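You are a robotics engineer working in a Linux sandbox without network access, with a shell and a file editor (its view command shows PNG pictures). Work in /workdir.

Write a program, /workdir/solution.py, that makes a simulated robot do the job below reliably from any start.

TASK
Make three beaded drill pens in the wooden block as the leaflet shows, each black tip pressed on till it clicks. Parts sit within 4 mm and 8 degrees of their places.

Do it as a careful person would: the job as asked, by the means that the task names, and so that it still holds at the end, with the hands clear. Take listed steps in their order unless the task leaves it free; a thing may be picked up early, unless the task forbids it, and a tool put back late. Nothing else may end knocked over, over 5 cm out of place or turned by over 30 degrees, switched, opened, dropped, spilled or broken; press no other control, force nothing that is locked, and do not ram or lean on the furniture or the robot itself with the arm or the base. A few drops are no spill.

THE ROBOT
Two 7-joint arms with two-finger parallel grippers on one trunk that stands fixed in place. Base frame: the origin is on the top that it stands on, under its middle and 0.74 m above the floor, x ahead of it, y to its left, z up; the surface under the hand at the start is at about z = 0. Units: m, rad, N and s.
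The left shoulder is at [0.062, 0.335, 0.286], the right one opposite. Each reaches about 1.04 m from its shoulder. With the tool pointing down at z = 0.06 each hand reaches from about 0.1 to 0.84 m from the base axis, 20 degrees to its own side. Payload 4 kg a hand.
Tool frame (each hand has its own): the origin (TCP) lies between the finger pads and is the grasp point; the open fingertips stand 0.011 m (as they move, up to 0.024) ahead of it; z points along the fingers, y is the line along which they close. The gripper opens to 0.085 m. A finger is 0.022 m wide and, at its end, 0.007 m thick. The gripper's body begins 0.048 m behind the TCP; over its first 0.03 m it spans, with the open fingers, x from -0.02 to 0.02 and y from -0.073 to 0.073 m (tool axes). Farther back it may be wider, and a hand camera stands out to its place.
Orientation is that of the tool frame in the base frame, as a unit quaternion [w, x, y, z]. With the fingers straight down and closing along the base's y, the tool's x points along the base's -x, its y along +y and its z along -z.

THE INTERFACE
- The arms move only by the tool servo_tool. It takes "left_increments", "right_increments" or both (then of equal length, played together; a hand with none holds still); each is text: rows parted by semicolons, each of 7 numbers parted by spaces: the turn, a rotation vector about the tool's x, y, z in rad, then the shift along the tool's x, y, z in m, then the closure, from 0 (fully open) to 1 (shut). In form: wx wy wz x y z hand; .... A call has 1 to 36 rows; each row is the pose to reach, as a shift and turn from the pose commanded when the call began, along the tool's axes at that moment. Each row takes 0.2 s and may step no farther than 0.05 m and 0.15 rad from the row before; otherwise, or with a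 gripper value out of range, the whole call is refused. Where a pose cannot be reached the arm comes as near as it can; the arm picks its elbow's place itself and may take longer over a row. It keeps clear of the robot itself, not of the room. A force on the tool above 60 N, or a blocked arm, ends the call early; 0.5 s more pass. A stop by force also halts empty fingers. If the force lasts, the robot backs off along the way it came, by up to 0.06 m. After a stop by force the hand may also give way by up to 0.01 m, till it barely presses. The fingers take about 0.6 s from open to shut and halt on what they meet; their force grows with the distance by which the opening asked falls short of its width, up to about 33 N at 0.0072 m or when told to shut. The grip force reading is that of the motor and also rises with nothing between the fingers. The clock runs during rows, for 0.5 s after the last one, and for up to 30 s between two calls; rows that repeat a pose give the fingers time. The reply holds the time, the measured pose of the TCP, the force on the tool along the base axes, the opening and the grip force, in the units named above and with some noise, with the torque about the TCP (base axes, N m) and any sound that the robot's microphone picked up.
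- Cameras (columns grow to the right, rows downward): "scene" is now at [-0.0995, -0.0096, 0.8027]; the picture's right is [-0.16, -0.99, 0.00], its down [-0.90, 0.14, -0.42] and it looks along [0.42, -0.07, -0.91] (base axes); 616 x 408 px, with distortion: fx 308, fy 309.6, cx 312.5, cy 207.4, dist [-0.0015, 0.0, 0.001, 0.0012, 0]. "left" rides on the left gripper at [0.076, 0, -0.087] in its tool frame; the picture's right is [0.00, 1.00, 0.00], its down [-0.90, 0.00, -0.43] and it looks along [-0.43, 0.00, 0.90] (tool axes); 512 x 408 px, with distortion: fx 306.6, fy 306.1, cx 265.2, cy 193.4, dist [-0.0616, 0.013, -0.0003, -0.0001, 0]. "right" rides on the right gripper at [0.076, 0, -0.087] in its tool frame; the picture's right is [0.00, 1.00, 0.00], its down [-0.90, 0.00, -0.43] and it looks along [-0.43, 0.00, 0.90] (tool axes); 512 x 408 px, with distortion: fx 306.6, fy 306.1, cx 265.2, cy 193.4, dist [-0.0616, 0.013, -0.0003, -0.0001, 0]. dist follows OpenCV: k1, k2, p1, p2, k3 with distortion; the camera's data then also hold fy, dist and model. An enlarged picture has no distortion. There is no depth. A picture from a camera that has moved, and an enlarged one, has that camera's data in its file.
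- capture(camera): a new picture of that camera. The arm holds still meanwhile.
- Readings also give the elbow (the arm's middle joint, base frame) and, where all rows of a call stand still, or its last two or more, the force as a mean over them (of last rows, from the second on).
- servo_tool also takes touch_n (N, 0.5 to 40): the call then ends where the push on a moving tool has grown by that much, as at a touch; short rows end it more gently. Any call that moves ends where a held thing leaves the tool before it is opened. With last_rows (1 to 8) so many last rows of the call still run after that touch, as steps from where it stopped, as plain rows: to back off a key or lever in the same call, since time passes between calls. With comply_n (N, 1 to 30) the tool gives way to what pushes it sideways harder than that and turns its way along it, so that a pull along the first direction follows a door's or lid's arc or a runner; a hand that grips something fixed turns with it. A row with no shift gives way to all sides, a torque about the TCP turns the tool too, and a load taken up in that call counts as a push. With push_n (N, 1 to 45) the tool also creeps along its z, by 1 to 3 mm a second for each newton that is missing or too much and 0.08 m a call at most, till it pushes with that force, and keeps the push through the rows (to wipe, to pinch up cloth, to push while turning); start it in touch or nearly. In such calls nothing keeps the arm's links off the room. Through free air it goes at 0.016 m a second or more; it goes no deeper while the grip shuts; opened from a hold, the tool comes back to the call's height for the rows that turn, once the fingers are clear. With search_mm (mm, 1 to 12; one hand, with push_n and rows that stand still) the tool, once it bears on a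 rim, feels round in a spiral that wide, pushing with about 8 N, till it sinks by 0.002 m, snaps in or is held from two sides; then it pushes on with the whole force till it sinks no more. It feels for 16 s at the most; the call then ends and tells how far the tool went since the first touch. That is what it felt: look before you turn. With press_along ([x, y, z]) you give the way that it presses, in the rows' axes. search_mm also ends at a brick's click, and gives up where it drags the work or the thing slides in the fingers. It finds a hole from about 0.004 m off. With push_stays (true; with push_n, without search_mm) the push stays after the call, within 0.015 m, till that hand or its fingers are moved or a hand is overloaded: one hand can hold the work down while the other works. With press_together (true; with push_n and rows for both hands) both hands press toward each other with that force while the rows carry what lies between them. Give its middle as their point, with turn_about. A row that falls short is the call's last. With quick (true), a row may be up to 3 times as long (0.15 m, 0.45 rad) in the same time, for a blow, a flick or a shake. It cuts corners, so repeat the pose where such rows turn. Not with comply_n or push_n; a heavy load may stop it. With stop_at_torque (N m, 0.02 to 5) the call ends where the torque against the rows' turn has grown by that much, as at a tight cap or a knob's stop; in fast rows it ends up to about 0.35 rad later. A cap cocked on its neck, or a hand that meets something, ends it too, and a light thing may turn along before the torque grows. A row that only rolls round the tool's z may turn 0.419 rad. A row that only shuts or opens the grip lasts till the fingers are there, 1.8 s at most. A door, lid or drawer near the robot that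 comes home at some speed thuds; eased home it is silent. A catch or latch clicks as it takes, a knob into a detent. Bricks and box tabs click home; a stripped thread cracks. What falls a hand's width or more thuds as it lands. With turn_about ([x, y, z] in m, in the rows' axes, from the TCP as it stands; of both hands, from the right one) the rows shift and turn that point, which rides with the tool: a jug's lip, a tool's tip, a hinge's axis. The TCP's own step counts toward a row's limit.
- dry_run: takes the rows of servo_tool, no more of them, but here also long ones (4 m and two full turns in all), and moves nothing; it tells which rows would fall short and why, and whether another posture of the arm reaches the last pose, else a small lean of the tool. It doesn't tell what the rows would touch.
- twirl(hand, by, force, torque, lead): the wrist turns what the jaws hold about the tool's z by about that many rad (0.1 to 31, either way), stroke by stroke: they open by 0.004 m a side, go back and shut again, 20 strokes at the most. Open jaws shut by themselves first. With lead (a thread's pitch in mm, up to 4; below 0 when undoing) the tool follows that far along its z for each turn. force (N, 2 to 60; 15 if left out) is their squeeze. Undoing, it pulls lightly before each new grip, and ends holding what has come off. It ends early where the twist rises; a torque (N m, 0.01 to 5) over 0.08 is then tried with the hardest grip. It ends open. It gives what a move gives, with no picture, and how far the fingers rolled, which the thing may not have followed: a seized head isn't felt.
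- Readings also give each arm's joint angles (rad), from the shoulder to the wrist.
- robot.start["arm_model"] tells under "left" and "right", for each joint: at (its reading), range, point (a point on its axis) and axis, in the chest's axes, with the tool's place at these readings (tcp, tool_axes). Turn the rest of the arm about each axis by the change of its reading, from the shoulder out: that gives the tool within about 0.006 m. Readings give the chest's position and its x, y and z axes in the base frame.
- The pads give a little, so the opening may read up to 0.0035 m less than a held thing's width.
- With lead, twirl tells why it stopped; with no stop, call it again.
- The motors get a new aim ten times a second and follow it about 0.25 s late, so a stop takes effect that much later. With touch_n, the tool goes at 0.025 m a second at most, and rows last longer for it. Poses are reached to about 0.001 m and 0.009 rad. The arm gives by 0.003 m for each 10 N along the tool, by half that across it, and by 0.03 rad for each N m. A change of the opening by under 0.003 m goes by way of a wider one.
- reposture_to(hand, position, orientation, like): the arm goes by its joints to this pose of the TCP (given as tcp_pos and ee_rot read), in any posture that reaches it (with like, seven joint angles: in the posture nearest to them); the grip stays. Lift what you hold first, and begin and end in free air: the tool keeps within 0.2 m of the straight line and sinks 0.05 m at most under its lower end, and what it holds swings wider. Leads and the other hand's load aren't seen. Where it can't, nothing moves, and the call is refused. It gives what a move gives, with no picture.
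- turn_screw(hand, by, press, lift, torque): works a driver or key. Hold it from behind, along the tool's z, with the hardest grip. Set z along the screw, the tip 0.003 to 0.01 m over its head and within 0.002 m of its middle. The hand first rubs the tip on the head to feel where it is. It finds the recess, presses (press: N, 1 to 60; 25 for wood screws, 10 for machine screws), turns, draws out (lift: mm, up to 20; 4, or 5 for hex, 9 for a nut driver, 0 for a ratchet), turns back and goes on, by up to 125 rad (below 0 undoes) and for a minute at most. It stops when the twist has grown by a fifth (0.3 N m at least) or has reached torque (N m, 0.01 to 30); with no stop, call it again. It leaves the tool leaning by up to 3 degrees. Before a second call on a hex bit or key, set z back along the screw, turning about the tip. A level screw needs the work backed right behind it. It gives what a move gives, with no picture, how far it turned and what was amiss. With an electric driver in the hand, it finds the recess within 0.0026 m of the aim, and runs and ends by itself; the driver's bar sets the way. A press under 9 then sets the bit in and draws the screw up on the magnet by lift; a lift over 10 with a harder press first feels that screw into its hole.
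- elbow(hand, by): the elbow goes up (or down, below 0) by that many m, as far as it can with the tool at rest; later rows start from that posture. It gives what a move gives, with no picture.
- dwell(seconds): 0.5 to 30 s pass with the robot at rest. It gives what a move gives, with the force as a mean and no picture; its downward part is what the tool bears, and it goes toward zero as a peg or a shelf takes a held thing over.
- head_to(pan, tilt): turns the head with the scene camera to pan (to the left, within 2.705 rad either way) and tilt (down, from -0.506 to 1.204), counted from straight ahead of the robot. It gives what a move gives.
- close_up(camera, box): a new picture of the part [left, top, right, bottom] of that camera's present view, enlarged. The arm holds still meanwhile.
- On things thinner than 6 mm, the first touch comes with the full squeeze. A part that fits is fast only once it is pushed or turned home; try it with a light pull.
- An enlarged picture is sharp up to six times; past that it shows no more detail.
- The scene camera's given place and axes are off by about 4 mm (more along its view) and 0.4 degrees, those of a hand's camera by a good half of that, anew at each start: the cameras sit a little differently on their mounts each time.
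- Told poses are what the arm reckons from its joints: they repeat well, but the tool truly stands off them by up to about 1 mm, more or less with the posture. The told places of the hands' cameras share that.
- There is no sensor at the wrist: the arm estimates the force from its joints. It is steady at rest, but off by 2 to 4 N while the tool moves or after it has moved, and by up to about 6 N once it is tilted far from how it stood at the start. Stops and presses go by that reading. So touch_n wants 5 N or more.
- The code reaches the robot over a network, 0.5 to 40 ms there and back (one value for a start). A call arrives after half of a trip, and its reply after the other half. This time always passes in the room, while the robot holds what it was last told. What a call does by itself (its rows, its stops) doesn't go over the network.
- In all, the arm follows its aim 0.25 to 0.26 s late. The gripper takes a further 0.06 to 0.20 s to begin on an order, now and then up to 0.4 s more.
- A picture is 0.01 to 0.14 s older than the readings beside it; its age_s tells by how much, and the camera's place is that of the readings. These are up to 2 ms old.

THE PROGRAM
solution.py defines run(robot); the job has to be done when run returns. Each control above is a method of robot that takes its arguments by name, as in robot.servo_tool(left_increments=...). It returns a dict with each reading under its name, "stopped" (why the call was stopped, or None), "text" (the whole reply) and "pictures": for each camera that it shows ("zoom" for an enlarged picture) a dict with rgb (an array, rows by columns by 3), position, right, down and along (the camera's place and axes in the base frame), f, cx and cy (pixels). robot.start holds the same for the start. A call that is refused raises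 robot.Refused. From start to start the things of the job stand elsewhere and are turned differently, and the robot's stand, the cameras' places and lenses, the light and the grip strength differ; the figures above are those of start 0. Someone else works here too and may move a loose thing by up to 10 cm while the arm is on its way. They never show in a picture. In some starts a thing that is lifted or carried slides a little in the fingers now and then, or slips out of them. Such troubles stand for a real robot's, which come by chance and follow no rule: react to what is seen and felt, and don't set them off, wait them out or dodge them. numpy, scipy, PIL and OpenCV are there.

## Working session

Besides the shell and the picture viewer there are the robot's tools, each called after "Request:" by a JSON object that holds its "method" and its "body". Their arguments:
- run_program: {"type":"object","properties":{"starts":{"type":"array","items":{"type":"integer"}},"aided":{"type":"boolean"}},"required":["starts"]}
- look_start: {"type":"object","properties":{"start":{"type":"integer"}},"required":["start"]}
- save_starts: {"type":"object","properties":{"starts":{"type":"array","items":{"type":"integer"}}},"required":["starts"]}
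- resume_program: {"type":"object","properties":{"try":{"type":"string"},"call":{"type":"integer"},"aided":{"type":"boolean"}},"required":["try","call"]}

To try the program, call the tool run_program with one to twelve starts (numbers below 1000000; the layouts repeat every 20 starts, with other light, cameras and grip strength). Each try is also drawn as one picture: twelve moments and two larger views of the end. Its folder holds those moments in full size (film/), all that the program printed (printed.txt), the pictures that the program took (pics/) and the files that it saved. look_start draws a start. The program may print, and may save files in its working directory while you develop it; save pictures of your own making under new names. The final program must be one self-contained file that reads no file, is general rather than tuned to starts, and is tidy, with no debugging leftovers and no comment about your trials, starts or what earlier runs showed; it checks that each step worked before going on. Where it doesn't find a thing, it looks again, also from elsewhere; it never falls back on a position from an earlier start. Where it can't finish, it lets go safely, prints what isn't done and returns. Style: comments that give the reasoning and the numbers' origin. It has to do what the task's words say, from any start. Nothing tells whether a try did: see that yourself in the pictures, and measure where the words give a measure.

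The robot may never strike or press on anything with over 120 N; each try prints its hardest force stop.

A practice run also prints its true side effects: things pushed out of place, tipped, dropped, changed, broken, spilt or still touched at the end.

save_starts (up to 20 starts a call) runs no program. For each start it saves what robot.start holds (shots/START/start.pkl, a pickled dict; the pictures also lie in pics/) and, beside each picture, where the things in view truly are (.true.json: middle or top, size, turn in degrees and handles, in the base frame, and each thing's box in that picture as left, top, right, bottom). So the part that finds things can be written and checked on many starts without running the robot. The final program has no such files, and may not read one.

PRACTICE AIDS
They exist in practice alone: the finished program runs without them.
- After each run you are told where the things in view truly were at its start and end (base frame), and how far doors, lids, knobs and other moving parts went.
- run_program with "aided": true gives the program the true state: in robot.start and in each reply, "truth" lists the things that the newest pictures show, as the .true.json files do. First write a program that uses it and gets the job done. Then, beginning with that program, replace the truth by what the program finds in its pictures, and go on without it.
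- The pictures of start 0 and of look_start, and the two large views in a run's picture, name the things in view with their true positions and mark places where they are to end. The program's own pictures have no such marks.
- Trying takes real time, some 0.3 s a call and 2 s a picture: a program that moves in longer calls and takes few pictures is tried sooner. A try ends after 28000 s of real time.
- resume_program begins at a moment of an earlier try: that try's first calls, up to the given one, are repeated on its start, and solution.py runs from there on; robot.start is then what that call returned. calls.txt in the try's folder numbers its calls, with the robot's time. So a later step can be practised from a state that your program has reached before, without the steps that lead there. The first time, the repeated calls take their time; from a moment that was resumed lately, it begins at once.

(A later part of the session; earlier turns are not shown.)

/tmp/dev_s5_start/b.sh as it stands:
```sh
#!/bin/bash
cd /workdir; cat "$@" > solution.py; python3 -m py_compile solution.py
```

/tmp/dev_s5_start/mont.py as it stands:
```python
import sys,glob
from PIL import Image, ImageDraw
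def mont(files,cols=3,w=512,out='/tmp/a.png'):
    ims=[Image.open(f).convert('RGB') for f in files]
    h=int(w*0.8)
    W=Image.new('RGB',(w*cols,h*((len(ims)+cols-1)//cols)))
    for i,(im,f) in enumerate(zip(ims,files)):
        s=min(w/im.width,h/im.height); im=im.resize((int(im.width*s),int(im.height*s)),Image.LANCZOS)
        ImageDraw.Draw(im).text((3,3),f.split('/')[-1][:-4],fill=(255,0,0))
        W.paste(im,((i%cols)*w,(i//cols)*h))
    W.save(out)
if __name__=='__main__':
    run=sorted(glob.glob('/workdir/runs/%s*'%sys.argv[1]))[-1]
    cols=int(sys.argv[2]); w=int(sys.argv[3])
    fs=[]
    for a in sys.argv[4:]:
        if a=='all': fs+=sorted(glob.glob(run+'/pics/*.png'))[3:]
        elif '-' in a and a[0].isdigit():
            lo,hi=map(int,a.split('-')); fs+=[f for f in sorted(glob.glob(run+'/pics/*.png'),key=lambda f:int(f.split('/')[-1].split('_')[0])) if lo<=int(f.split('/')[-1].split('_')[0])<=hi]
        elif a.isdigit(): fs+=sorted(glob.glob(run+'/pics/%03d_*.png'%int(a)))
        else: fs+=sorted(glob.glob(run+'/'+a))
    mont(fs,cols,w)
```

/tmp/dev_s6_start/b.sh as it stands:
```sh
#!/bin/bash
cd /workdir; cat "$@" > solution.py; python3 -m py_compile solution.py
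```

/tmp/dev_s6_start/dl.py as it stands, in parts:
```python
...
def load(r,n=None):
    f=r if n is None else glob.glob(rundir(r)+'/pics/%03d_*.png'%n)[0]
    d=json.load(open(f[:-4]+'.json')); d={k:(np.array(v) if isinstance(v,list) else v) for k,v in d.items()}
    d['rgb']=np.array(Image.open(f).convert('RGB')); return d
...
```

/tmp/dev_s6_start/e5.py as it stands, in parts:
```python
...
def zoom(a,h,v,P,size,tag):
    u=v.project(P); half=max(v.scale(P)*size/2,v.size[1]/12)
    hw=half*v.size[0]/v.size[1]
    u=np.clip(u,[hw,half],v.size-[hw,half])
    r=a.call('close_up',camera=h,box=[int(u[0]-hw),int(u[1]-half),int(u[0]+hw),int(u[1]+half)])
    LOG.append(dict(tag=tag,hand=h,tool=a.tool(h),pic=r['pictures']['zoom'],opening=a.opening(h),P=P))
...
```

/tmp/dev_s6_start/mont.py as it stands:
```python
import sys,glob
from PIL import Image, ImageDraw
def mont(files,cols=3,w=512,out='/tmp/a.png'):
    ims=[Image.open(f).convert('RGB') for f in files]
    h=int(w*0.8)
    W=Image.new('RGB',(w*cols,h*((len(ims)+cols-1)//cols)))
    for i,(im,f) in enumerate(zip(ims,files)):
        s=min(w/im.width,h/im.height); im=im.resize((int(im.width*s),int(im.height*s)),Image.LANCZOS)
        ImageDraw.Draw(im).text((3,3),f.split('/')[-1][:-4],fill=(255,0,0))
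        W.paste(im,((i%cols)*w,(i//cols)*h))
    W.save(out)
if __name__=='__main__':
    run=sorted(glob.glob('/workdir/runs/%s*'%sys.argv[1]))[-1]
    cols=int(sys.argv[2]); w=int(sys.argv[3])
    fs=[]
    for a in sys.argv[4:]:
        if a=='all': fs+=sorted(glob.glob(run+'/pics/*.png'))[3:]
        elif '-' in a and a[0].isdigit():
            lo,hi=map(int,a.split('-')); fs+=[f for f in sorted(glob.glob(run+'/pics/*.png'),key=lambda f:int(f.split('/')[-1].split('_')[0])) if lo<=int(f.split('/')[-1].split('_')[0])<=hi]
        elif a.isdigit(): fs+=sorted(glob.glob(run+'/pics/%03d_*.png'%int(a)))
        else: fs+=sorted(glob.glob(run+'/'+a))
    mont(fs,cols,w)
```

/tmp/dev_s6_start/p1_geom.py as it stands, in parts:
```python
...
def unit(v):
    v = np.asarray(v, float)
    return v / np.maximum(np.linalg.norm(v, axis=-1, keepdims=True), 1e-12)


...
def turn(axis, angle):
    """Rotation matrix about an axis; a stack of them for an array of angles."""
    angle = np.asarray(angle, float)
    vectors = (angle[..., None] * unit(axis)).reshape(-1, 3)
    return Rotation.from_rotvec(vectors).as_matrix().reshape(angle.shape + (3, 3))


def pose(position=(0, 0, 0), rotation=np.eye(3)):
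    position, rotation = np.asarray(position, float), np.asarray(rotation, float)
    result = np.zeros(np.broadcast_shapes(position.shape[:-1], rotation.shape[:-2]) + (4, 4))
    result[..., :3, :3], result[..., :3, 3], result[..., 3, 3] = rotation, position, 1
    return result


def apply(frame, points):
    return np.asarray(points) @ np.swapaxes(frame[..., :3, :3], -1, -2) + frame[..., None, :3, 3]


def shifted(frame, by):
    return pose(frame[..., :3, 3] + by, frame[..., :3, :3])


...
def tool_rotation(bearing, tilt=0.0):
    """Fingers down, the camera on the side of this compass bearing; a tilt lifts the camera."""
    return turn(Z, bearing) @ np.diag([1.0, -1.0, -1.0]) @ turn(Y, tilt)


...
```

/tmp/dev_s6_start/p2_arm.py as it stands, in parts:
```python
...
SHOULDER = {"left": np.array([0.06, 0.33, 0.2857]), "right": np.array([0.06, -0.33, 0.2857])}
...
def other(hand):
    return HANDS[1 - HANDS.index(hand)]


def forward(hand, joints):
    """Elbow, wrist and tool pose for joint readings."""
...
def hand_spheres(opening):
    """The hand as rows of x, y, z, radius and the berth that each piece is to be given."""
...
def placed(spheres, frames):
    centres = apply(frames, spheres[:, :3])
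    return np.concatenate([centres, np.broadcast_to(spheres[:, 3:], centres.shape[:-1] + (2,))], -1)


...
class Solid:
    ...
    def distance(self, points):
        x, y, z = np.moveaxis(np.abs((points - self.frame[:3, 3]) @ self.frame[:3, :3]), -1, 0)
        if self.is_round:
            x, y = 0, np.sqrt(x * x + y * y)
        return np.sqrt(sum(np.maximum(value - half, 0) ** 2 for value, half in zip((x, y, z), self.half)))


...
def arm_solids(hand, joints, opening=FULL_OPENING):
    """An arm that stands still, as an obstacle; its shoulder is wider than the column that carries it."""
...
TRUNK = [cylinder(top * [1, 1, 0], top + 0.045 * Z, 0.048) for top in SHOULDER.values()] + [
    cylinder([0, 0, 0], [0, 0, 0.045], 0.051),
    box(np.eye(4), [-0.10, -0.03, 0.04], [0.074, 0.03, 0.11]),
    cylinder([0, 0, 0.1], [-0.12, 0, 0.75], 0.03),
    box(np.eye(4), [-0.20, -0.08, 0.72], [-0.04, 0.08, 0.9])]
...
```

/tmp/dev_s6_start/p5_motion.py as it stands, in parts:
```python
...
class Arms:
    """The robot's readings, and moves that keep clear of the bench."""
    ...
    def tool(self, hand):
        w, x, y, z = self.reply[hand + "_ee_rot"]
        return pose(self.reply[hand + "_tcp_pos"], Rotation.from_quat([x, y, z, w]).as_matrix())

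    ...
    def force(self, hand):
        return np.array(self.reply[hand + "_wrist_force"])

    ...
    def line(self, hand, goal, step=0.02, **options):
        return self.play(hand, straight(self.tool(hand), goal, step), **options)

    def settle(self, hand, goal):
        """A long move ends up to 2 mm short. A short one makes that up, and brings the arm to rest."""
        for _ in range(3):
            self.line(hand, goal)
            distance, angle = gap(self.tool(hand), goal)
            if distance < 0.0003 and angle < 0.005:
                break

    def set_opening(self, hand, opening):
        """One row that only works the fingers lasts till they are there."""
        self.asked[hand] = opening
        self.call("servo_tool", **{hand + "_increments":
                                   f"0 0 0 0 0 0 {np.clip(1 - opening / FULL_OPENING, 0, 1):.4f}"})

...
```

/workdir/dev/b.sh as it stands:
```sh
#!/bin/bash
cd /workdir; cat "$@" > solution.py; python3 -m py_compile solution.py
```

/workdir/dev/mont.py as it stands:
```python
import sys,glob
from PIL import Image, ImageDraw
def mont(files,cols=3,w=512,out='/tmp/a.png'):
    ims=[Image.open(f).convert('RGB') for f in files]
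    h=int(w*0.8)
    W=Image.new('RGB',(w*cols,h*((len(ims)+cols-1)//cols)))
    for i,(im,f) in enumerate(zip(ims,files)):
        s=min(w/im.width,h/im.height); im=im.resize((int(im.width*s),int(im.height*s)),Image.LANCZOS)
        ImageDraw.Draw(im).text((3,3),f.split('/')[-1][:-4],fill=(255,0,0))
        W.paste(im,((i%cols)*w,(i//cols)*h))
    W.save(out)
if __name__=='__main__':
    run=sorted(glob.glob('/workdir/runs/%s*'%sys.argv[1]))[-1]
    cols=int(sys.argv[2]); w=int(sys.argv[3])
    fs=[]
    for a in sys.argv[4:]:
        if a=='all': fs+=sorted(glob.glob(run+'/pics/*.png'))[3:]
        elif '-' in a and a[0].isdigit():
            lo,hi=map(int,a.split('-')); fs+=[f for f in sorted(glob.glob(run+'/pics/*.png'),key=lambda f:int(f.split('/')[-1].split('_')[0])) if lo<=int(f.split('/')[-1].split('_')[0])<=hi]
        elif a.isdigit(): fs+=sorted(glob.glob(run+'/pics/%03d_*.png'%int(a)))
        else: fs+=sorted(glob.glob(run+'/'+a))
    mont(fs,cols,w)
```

```bash
cd /workdir && cat > /tmp/t6.py <<'E'
exec(open('/workdir/dev/lg.py').read())
res=pickle.load(open('/tmp/res.pkl','rb'))
def seg(a,b,n=120): return a+np.linspace(0,1,n)[:,None]*(b-a)
for who,why,room,*rest in sorted([r for r in res if len(r)>3 and r[2]>-0.004],key=lambda r:(r[0],r[1],-r[2])):
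    hand,T,q=rest; s=SHOULDER[other(hand) if who=='idle' else hand]
    el=forward(other(hand),q)[0]
    A=seg(apply(T,[[0,0,-0.31]])[0],T[:3,3]); B=seg(s*[1,1,0],s) if 'body' in why else seg(s,el)
    D=np.linalg.norm(A[:,None]-B,axis=-1); i,j=np.unravel_index(D.argmin(),D.shape)
    hs=hand_spheres(0.02); sp=placed(hs,T); sol=TRUNK+arm_solids(other(hand),q,0.085)
    d=np.array([o.distance(sp[:,:3])-sp[:,3]-sp[:,4] for o in sol]); a,b=np.unravel_index(d.argmin(),d.shape)
    print(who,why[-9:],'room %.0f'%(room*1000),'axis %.0f'%(D.min()*1000),'toolz %.0f'%(-310+310*i/119),'at z %.0f'%(B[j][2]*1000),'dir',((B[j]-A[i])@T[:3,:3]/D.min()).round(1),'solid',a,'sph',(hs[b]*1000).round())
E
OMP_NUM_THREADS=1 python /tmp/t6.py
```

```text
idle other arm room 4 axis 92 toolz 0 at z 309 dir [-0.8  0.6  0.3] solid 6 sph [-5. 17. 11.  7.  2.]
idle other arm room 1 axis 99 toolz -310 at z 314 dir [-0.4  0.9 -0.3] solid 6 sph [   0.    0. -275.   41.    6.]
idle other arm room -0 axis 85 toolz 0 at z 309 dir [-0.8 -0.2  0.6] solid 6 sph [ -8. -14.  21.   4.   1.]
idle other arm room -0 axis 98 toolz 0 at z 286 dir [ 0.7 -0.7  0.3] solid 6 sph [  5. -17.  11.   7.   2.]
idle other arm room -2 axis 113 toolz -60 at z 286 dir [-0.9  0.4 -0. ] solid 6 sph [ -36.    0. -101.   26.    4.]
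idle other arm room -2 axis 99 toolz 0 at z 296 dir [ 0.4 -0.9  0.2] solid 6 sph [  7. -30. -25.  14.   4.]
idle other arm room -2 axis 86 toolz 0 at z 286 dir [-0.7 -0.2  0.6] solid 6 sph [ -8. -14.  21.   4.   1.]
idle other arm room -2 axis 133 toolz -167 at z 413 dir [-0.  1. -0.] solid 6 sph [ -7.  57. -75.  14.   4.]
idle other arm room -2 axis 115 toolz -18 at z 286 dir [ 0.3 -1.   0. ] solid 6 sph [  7. -48. -58.  14.   4.]
idle other arm room -3 axis 100 toolz 0 at z 286 dir [ 0.8 -0.6  0.1] solid 6 sph [  7. -30. -25.  14.   4.]
idle other arm room -4 axis 133 toolz -102 at z 374 dir [ 0.  1. -0.] solid 6 sph [ -7.  57. -75.  14.   4.]
idle other arm room -4 axis 113 toolz -10 at z 286 dir [ 0.2 -1.  -0. ] solid 6 sph [  7. -57. -75.  14.   4.]
idle ot's body room 15 axis 100 toolz 0 at z 48 dir [-0.5 -0.8  0.2] solid 1 sph [ -7. -30. -25.  14.   4.]
idle ot's body room 7 axis 85 toolz 0 at z 175 dir [ 0.4 -0.6  0.7] solid 1 sph [  8. -14.  21.   4.   1.]
idle ot's body room 5 axis 128 toolz -193 at z 245 dir [ 0.  1. -0.] solid 1 sph [ -7.  57. -75.  14.   4.]
idle ot's body room 4 axis 106 toolz 0 at z 252 dir [-0.4  0.9  0.2] solid 6 sph [ -7.  39. -41.  14.   4.]
idle ot's body room 3 axis 76 toolz 0 at z 185 dir [0.6 0.  0.8] solid 0 sph [ 8. 14. 21.  4.  1.]
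idle ot's body room 2 axis 79 toolz 0 at z 190 dir [ 0.5 -0.3  0.8] solid 0 sph [  8. -14.  21.   4.   1.]
idle ot's body room 2 axis 76 toolz 0 at z 190 dir [ 0.5 -0.1  0.9] solid 0 sph [  8. -14.  21.   4.   1.]
idle ot's body room 1 axis 124 toolz -29 at z 86 dir [-0.  1.  0.] solid 1 sph [  7.  57. -75.  14.   4.]
idle ot's body room 1 axis 79 toolz 0 at z 38 dir [-0.8 -0.4  0.3] solid 0 sph [ -36.    0. -101.   26.    4.]
idle ot's body room -0 axis 94 toolz 0 at z 65 dir [-0.9 -0.5  0.1] solid 1 sph [ -36.    0. -101.   26.    4.]
idle ot's body room -3 axis 120 toolz -96 at z 156 dir [-0. -1.  0.] solid 0 sph [ -7. -57. -75.  14.   4.]
idle ot's body room -3 axis 103 toolz -8 at z 139 dir [-0. -1. -0.] solid 0 sph [  7. -57. -75.  14.   4.]
idle ot's body room -3 axis 82 toolz 0 at z 110 dir [0.7 0.4 0.7] solid 6 sph [ 85.   0. -99.  23.   6.]
own ot's body room 9 axis 106 toolz 0 at z 286 dir [ 0.4 -0.9  0.3] solid 0 sph [  7. -30. -25.  14.   4.]
own ot's body room 7 axis 101 toolz 0 at z 286 dir [0.1 0.9 0.4] solid 0 sph [  7.  30. -25.  14.   4.]
own ot's body room 7 axis 99 toolz 0 at z 286 dir [ 0.5 -0.8  0.4] solid 0 sph [  7. -30. -25.  14.   4.]
own ot's body room 5 axis 106 toolz 0 at z 286 dir [0.6 0.8 0. ] solid 0 sph [  7.  39. -41.  14.   4.]
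own ot's body room 1 axis 92 toolz 0 at z 286 dir [0.5 0.8 0.3] solid 0 sph [  7.  30. -25.  14.   4.]
own ot's body room 1 axis 124 toolz -31 at z 286 dir [-0.4 -0.9  0. ] solid 0 sph [ -7. -57. -75.  14.   4.]
own ot's body room -2 axis 101 toolz 0 at z 286 dir [-0.2 -1.   0.1] solid 0 sph [ -7. -39. -41.  14.   4.]
own ot's body room -3 axis 121 toolz -26 at z 286 dir [ 0.1  1.  -0. ] solid 0 sph [  7.  57. -75.  14.   4.]
own ot's body room -3 axis 76 toolz 0 at z 259 dir [-0.8  0.6  0.2] solid 0 sph [ -7.  30. -25.  14.   4.]
own ot's body room -3 axis 96 toolz 0 at z 286 dir [-0.6  0.8  0.2] solid 0 sph [ -7.  30. -25.  14.   4.]
```

```bash
cd /workdir && cat > dev/x_pull.py <<'E'

def run(robot):
    np.set_printoptions(precision=2, suppress=True)
    arms = Arms(robot); hand = 'right'; arms.asked[hand] = 0.0
    start = arms.tool(hand)
    def show(tag):
        r = arms.reply
        print(tag, ((arms.tool(hand) - start)[:3, 3] * 1000).round(1), 'F', arms.force(hand), 'T', r[hand + '_ft_torque'], 'w', r[hand + '_gripper_width'], r[hand + '_grip_force'], r.get('heard'), r['stopped'])
    arms.set_opening(hand, 0); show('shut')
    robot.close_up(camera='right', box=[100, 100, 430, 363])
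    for up in (1, 2, 3, 4, 6, 8, 10, 13):
        arms.line(hand, shifted(start, up / 1000 * Z)); show('up %d' % up)
    robot.close_up(camera='right', box=[100, 100, 430, 363])
    robot.capture(camera='scene')
    for up in (8, 4, 2, 0):
        arms.line(hand, shifted(start, up / 1000 * Z)); show('up %d' % up)
    for a in (0.4, 0.8, 0, -0.4, -0.8, 0):
        arms.line(hand, pose(start[:3, 3] + 0.0015 * Z, turn(Z, a) @ start[:3, :3])); show('twist %.1f' % a)
        robot.close_up(camera='right', box=[100, 100, 430, 363])
    for up in (2, 4, 8, 12):
        arms.line(hand, shifted(start, up / 1000 * Z)); show('up %d' % up)
    robot.close_up(camera='right', box=[100, 100, 430, 363])
    robot.capture(camera='scene')
E
dev/b.sh dev/p[0-8]*.py dev/x_pull.py
```

```text
(no output)
```

Request:
{"method": "resume_program", "body": {"try": "022_start2", "call": 296}}

```text
start 2: the program ran to its end; ended at 99 s after 34 calls; force stops 4, the hardest at 72 N; side effects: bead placer2 is still touched; picture: runs/023_start2/film.png
truly, at the start (base frame, m): silver pen barrel middle [0.236, 0.425, 0.034], turned 90.0 degrees; lilac pen grip middle [0.387, 0.416, 0.026], turned -130.0 degrees; red bead middle [0.383, 0.078, 0.017], turned -165.0 degrees; orange bead middle [0.33, 0.043, 0.016], turned -107.0 degrees; yellow bead middle [0.227, -0.105, 0.017], turned -46.0 degrees; silver pen barrel middle [0.236, 0.365, 0.034], turned 90.0 degrees; lilac pen grip middle [0.368, 0.296, 0.026], turned -59.0 degrees; green bead middle [0.402, 0.027, 0.017], turned 16.0 degrees; teal bead middle [0.409, -0.215, 0.016], turned 97.0 degrees; blue bead middle [0.14, -0.118, 0.008], turned -138.0 degrees; silver pen barrel middle [0.236, 0.305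, 0.034], turned 90.0 degrees; lilac pen grip middle [0.328, 0.403, 0.026], turned -90.0 degrees; purple bead middle [0.371, 0.191, 0.017], turned 50.0 degrees; pink bead middle [0.127, 0.271, 0.007], turned 111.0 degrees; white bead middle [0.15, 0.057, 0.008], turned 45.0 degrees; black placer tip middle [0.175, -0.27, 0.012], turned -36.0 degrees
truly, at the end (base frame, m): silver pen barrel middle [0.237, 0.428, 0.034], turned 90.0 degrees; lilac pen grip middle [0.388, 0.419, 0.026], turned -131.0 degrees; red bead middle [0.383, 0.081, 0.017], turned -165.0 degrees; orange bead middle [0.33, 0.046, 0.016], turned -107.0 degrees; yellow bead middle [0.227, -0.102, 0.017], turned -46.0 degrees; silver pen barrel middle [0.237, 0.368, 0.034], turned 90.0 degrees; lilac pen grip middle [0.369, 0.299, 0.026], turned -59.0 degrees; green bead middle [0.402, 0.03, 0.017], turned 16.0 degrees; teal bead middle [0.409, -0.212, 0.016], turned 97.0 degrees; blue bead middle [0.14, -0.118, 0.008], turned -138.0 degrees; silver pen barrel middle [0.237, 0.308, 0.034], turned 90.0 degrees; lilac pen grip middle [0.329, 0.406, 0.026], turned -90.0 degrees; purple bead middle [0.371, 0.194, 0.017], turned 49.0 degrees; pink bead middle [0.127, 0.271, 0.007], turned 111.0 degrees; white bead middle [0.15, 0.057, 0.008], turned 45.0 degrees; black placer tip middle [0.175, -0.27, 0.012], turned -36.0 degrees
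.6 -10.3] T [0.0, -0.34, -0.25] w 0.0131 21.0 None None
up 4 [0.8 0.4 4.2] F [ -1.4   1.7 -14.5] T [-0.03, -0.33, -0.21] w 0.0134 21.7 None None
up 6 [ 0.2 -0.2  6.5] F [ -0.9   2.2 -14.1] T [0.05, -0.19, -0.1] w 0.0134 21.5 None None
up 8 [-0.6 -0.7  7.5] F [ -1.    1.2 -13.5] T [-0.04, -0.27, -0.02] w 0.0134 21.1 None None
up 10 [0.5 0.1 9.9] F [ -0.1   0.  -14.9] T [-0.05, -0.17, -0.2] w 0.0134 22.2 None None
up 13 [ 1.2  0.9 18.3] F [-1.2 -0.4  0. ] T [-0.06, -0.23, -0.07] w 0.0032 22.5 None stopped in row 1 (right hand): the held thing left the tool; the commanded pose is now the measured one
up 8 [ 1.   1.4 16.1] F [-3.7  0.4 15.7] T [0.28, -0.19, -0.23] w 0.0032 22.8 None None
up 4 [ 1.   2.2 14.9] F [-3.2 -3.1 39.6] T [0.19, 0.01, 0.08] w 0.0032 23.3 None None
up 2 [-0.4  0.7 14.4] F [-3.6 -1.6  0.3] T [-0.08, -0.21, -0.04] w 0.0032 23.3 None stopped in row 1 (right hand): the force on the tool passed its limit at 72 N (the readings are from after the stop); the commanded pose is now the measured one
up 0 [ 1.   0.6 14.2] F [-9.1 -7.6 38.5] T [-0.04, -0.07, -0.35] w 0.0032 22.8 None None
twist 0.4 [ 2.6  2.4 13. ] F [-2.9 -1.9  2.3] T [-0.17, -0.24, -0.15] w 0.0029 23.3 None stopped in row 5 (right hand): the force on the tool passed its limit at 60 N (the readings are from after the stop); the commanded pose is now the measured one
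twist 0.8 [ 2.5  4.  12.8] F [-2.6 -0.5 26.3] T [-0.06, -0.2, 0.25] w 0.0032 22.7 None None
twist 0.0 [ 3.5 -1.1 12.2] F [-1.1 -7.5 48.5] T [-0.16, 0.08, -0.25] w 0.0032 23.5 None None
twist -0.4 [ 2.3 -3.6 12. ] F [-3.9 -1.8  0.7] T [-0.03, -0.28, -0.1] w 0.0029 23.3 None stopped in row 3 (right hand): the force on the tool passed its limit at 66 N (the readings are from after the stop); the commanded pose is now the measured one
twist -0.8 [-0.4 -3.5 11.9] F [ -7.5 -11.7  30.3] T [-0.25, -0.08, 0.01] w 0.0032 23.3 None None
twist 0.0 [ 4.8  0.6 11.6] F [ -4. -16.  51.] T [-0.45, 0.05, -0.01] w 0.0032 23.0 None None
up 2 [ 3.4 -0.3 11.7] F [-4.9 -1.4  3.2] T [-0.25, -0.12, -0.24] w 0.0032 23.0 None stopped in row 1 (right hand): the force on the tool passed its limit at 71 N (the readings are from after the stop); the commanded pose is now the measured one
up 4 [ 3.3 -0.3 11.7] F [-2.1 -5.6 20.1] T [-0.13, -0.26, -0.29] w 0.0032 23.1 None None
up 8 [ 3.2  0.2 11.8] F [ 1.4 -8.5 29.2] T [-0.08, -0.42, -0.3] w 0.0032 23.1 None None
up 12 [ 3.2  0.  11.8] F [ 6.1 -9.4 27.2] T [-0.16, -0.52, -0.25] w 0.0032 23.2 None None
```

```bash
cd /workdir && head -8 runs/023_start2/printed.txt; ls runs/023_start2/pics; python - <<'E'
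import sys; sys.path.insert(0,'dev')
from mont import mont
import glob
mont(sorted(glob.glob('runs/023_start2/pics/*zoom.png'))[-9:][:3]+sorted(glob.glob('runs/022_start2/pics/*zoom.png'))[-1:],2,700)
E
```

```text
shut [0. 0. 0.] F [-1.  -0.4 -0.8] T [0.02, -0.41, -0.36] w 0.0131 20.9 None None
up 1 [0. 0. 0.] F [-0.5 -0.2 -1. ] T [0.04, -0.43, -0.37] w 0.0131 20.5 None None
up 2 [0.  0.  0.1] F [-0.1  0.8 -6.4] T [0.05, -0.49, -0.31] w 0.0131 21.1 None None
up 3 [-0.7 -0.1  1.3] F [ -1.7   1.6 -10.3] T [0.0, -0.34, -0.25] w 0.0131 21.0 None None
up 4 [0.8 0.4 4.2] F [ -1.4   1.7 -14.5] T [-0.03, -0.33, -0.21] w 0.0134 21.7 None None
up 6 [ 0.2 -0.2  6.5] F [ -0.9   2.2 -14.1] T [0.05, -0.19, -0.1] w 0.0134 21.5 None None
up 8 [-0.6 -0.7  7.5] F [ -1.    1.2 -13.5] T [-0.04, -0.27, -0.02] w 0.0134 21.1 None None
up 10 [0.5 0.1 9.9] F [ -0.1   0.  -14.9] T [-0.05, -0.17, -0.2] w 0.0134 22.2 None None
309_zoom.json
309_zoom.png
319_zoom.json
319_zoom.png
320_scene.json
320_scene.png
327_zoom.json
327_zoom.png
329_zoom.json
329_zoom.png
331_zoom.json
331_zoom.png
333_zoom.json
333_zoom.png
336_zoom.json
336_zoom.png
338_zoom.json
338_zoom.png
344_zoom.json
344_zoom.png
345_scene.json
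345_scene.png
```

View /tmp/a.png

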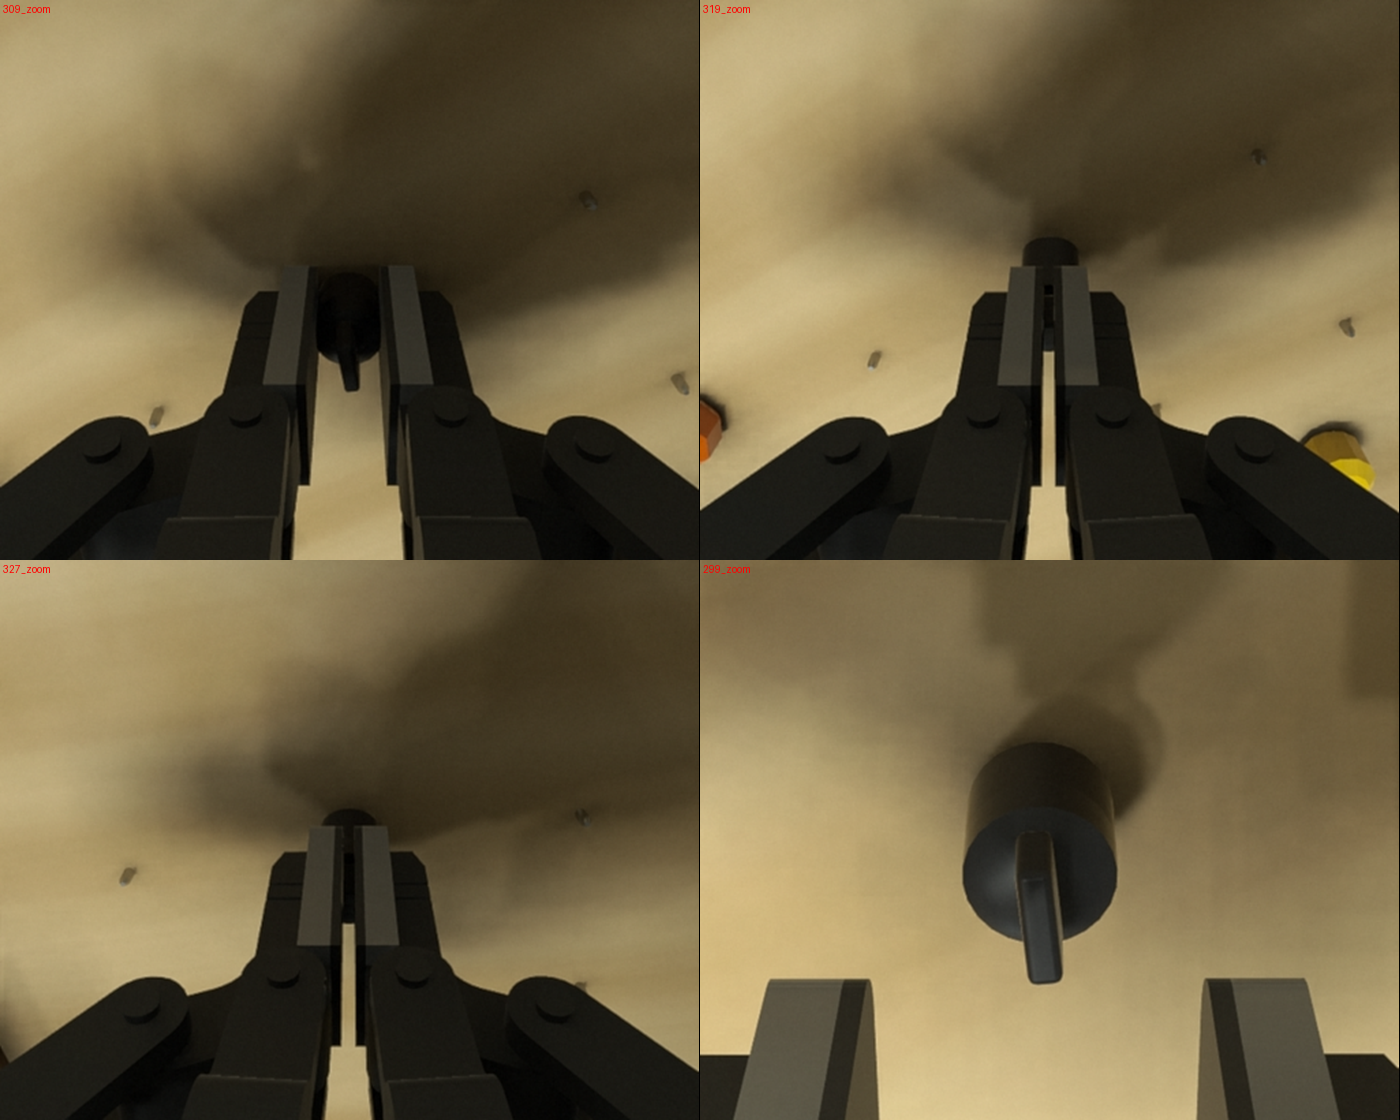

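```bash
cd /workdir && cat > dev/x_pull.py <<'E'

def run(robot):
    np.set_printoptions(precision=2, suppress=True)
    arms = Arms(robot); hand = 'right'
    def show(tag):
        r = arms.reply
        print(tag, 'F', arms.force(hand), 'T', r[hand + '_ft_torque'], 'w', r[hand + '_gripper_width'], r[hand + '_grip_force'], r.get('heard') or '', (r['stopped'] or '')[:60])
    def look(): robot.close_up(camera='right', box=[165, 170, 365, 329])
    centre = np.array([0.3253, -0.0718, 0.0]); away = unit([0.93, -0.37, 0])
    arms.set_opening(hand, 0.03)
    start = pose(centre + 0.0375 * Z, tool_rotation(np.arctan2(away[1], away[0]) - np.pi / 2))
    arms.settle(hand, start); look()
    arms.set_opening(hand, 0); show('shut')
    pivot = centre + 0.00675 * away + 0.009 * Z
    for a in (5, 10, 15, 20, 25, 30, 35, 40):
        goal = pose(pivot, turn(np.cross(Z, away), np.radians(a))) @ pose(-pivot) @ start
        s = arms.line(hand, goal); show('tilt %d' % a)
        if a % 10 == 0: look()
        if s or np.abs(arms.force(hand)).max() > 30: return
    for up in (3, 6, 10):
        s = arms.line(hand, shifted(goal, up / 1000 * Z)); show('up %d' % up)
        if s: break
    look()
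E
dev/b.sh dev/p[0-8]*.py dev/x_pull.py; cat > dev/last.py <<'E'
import sys,glob; sys.path.insert(0,'/workdir/dev')
from mont import mont
run=sorted(glob.glob('/workdir/runs/*_start*'))[-1]
fs=sorted(glob.glob(run+'/pics/*.png'),key=lambda f:int(f.split('/')[-1].split('_')[0]))
mont([f for f in fs if not f.split('/')[-1].startswith('000')][-int(sys.argv[1]):],int(sys.argv[2]),int(sys.argv[3]))
E
```

```text
(no output)
```

Request:
{"method": "resume_program", "body": {"try": "022_start2", "call": 296}}

```text
start 2: the program ran to its end; ended at 91 s after 22 calls; force stops 0; side effects: bead placer2 is still touched; picture: runs/024_start2/film.png
truly, at the start (base frame, m): silver pen barrel middle [0.236, 0.425, 0.034], turned 90.0 degrees; lilac pen grip middle [0.387, 0.416, 0.026], turned -130.0 degrees; red bead middle [0.383, 0.078, 0.017], turned -165.0 degrees; orange bead middle [0.33, 0.043, 0.016], turned -107.0 degrees; yellow bead middle [0.227, -0.105, 0.017], turned -46.0 degrees; silver pen barrel middle [0.236, 0.365, 0.034], turned 90.0 degrees; lilac pen grip middle [0.368, 0.296, 0.026], turned -59.0 degrees; green bead middle [0.402, 0.027, 0.017], turned 16.0 degrees; teal bead middle [0.409, -0.215, 0.016], turned 97.0 degrees; blue bead middle [0.14, -0.118, 0.008], turned -138.0 degrees; silver pen barrel middle [0.236, 0.305, 0.034], turned 90.0 degrees; lilac pen grip middle [0.328, 0.403, 0.026], turned -90.0 degrees; purple bead middle [0.371, 0.191, 0.017], turned 50.0 degrees; pink bead middle [0.127, 0.271, 0.007], turned 111.0 degrees; white bead middle [0.15, 0.057, 0.008], turned 45.0 degrees; black placer tip middle [0.175, -0.27, 0.012], turned -36.0 degrees
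truly, at the end (base frame, m): silver pen barrel middle [0.237, 0.423, 0.034], turned 90.0 degrees; lilac pen grip middle [0.388, 0.415, 0.026], turned -130.0 degrees; red bead middle [0.385, 0.077, 0.017], turned -165.0 degrees; orange bead middle [0.333, 0.042, 0.016], turned -107.0 degrees; yellow bead middle [0.23, -0.107, 0.017], turned -45.0 degrees; silver pen barrel middle [0.238, 0.363, 0.034], turned 90.0 degrees; lilac pen grip middle [0.369, 0.295, 0.026], turned -59.0 degrees; green bead middle [0.405, 0.026, 0.017], turned 16.0 degrees; teal bead middle [0.413, -0.216, 0.016], turned 97.0 degrees; blue bead middle [0.14, -0.118, 0.008], turned -138.0 degrees; silver pen barrel middle [0.238, 0.303, 0.034], turned 90.0 degrees; lilac pen grip middle [0.329, 0.402, 0.026], turned -90.0 degrees; purple bead middle [0.373, 0.19, 0.017], turned 50.0 degrees; pink bead middle [0.127, 0.271, 0.007], turned 111.0 degrees; white bead middle [0.15, 0.057, 0.008], turned 45.0 degrees; black placer tip middle [0.175, -0.27, 0.012], turned -36.0 degrees
shut F [-0.5  1.6 -0.1] T [-0.23, -0.09, -0.05] w 0.0134 27.6  
tilt 5 F [-0.4  1.9 -2.8] T [-0.08, -0.18, -0.01] w 0.0134 27.2  
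tilt 10 F [-1.5  2.9 -7.3] T [0.04, -0.28, 0.03] w 0.0141 27.5  
tilt 15 F [  0.7  -2.6 -12.1] T [0.08, -0.43, -0.13] w 0.0144 28.1  
tilt 20 F [  0.3   0.  -11.7] T [-0.28, -0.63, -0.03] w 0.0147 27.8  
tilt 25 F [  0.    0.8 -10.3] T [-0.5, -0.54, -0.14] w 0.0157 27.4  
tilt 30 F [ 0.5  2.2 -7.9] T [-0.34, -0.6, -0.13] w 0.016 27.3  
tilt 35 F [-1.1  1.8 -3.9] T [-0.21, -0.64, -0.17] w 0.0163 28.0  
tilt 40 F [0.7 0.5 0. ] T [-0.12, -0.16, 0.12] w 0.0134 27.6  
up 3 F [0.9 0.2 0.1] T [-0.11, -0.07, -0.03] w 0.0134 28.0  
up 6 F [0.  0.4 0. ] T [-0.06, -0.37, 0.08] w 0.0134 27.7  
up 10 F [ 0.1  0.  -0.1] T [-0.07, -0.36, -0.15] w 0.0134 28.2
```

```bash
cd /workdir && python dev/last.py 6 3 450
```

```text
(no output)
```

View /tmp/a.png

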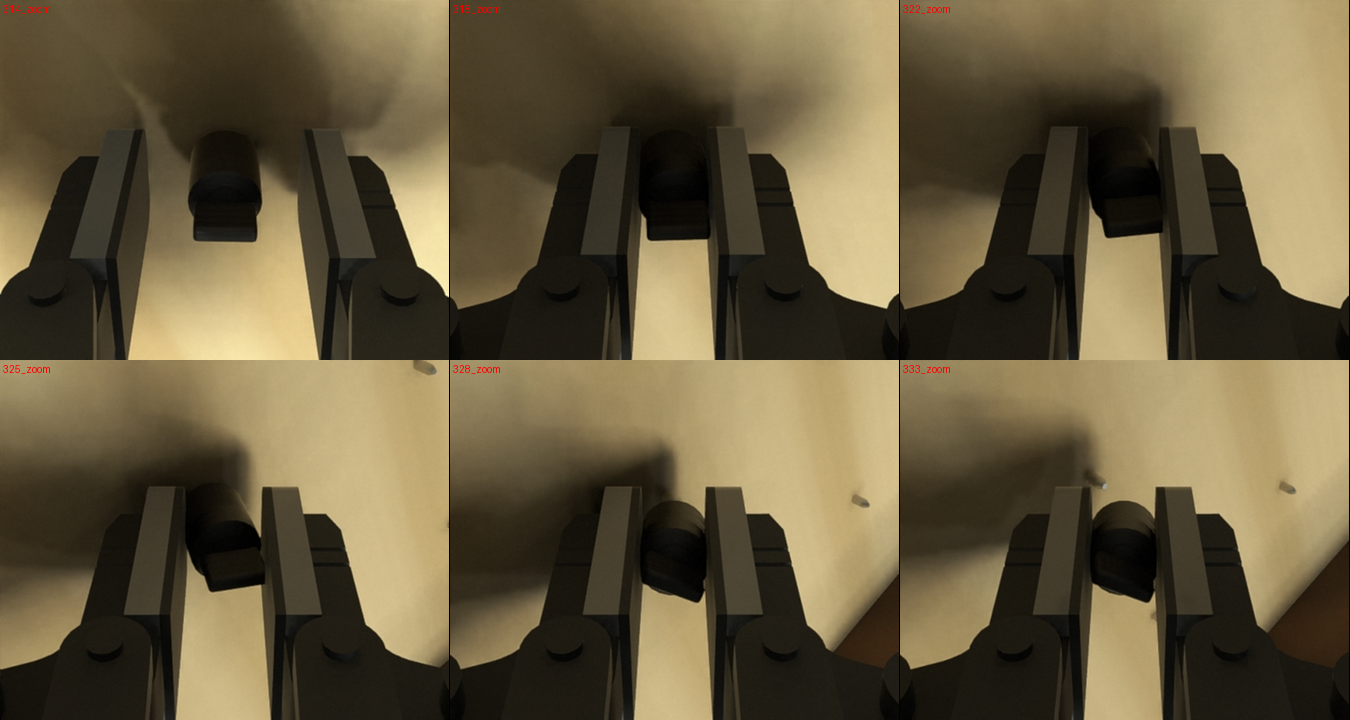

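```bash
cd /workdir; wc -l dev/p*.py; cat dev/mk.sh dev/b.sh dev/tp.sh
```

```text
     9 dev/p0_head.py
    71 dev/p1_geom.py
   176 dev/p2_arm.py
   215 dev/p3_view.py
   195 dev/p4_kit.py
    35 dev/p4b_fingers.py
   216 dev/p5_motion.py
   313 dev/p6_plan.py
   226 dev/p7_find.py
   574 dev/p8_job.py
     7 dev/peek.py
  2037 total
#!/bin/bash
cd /workdir; dev/b.sh dev/p[0-8]*.py dev/q_trace.py && python -c "import solution" && (python -m pyflakes solution.py 2>/dev/null | head)
#!/bin/bash
cd /workdir; cat "$@" > solution.py; python3 -m py_compile solution.py
(OMP_NUM_THREADS=1 timeout 500 python /workdir/dev/tplan.py 0 1 2 3 4 5 6 7 8 9 > /tmp/o1 2>&1 &  OMP_NUM_THREADS=1 timeout 500 python /workdir/dev/tplan.py 10 11 12 13 14 15 16 17 18 19 > /tmp/o2 2>&1; wait); cat /tmp/o1 /tmp/o2
```

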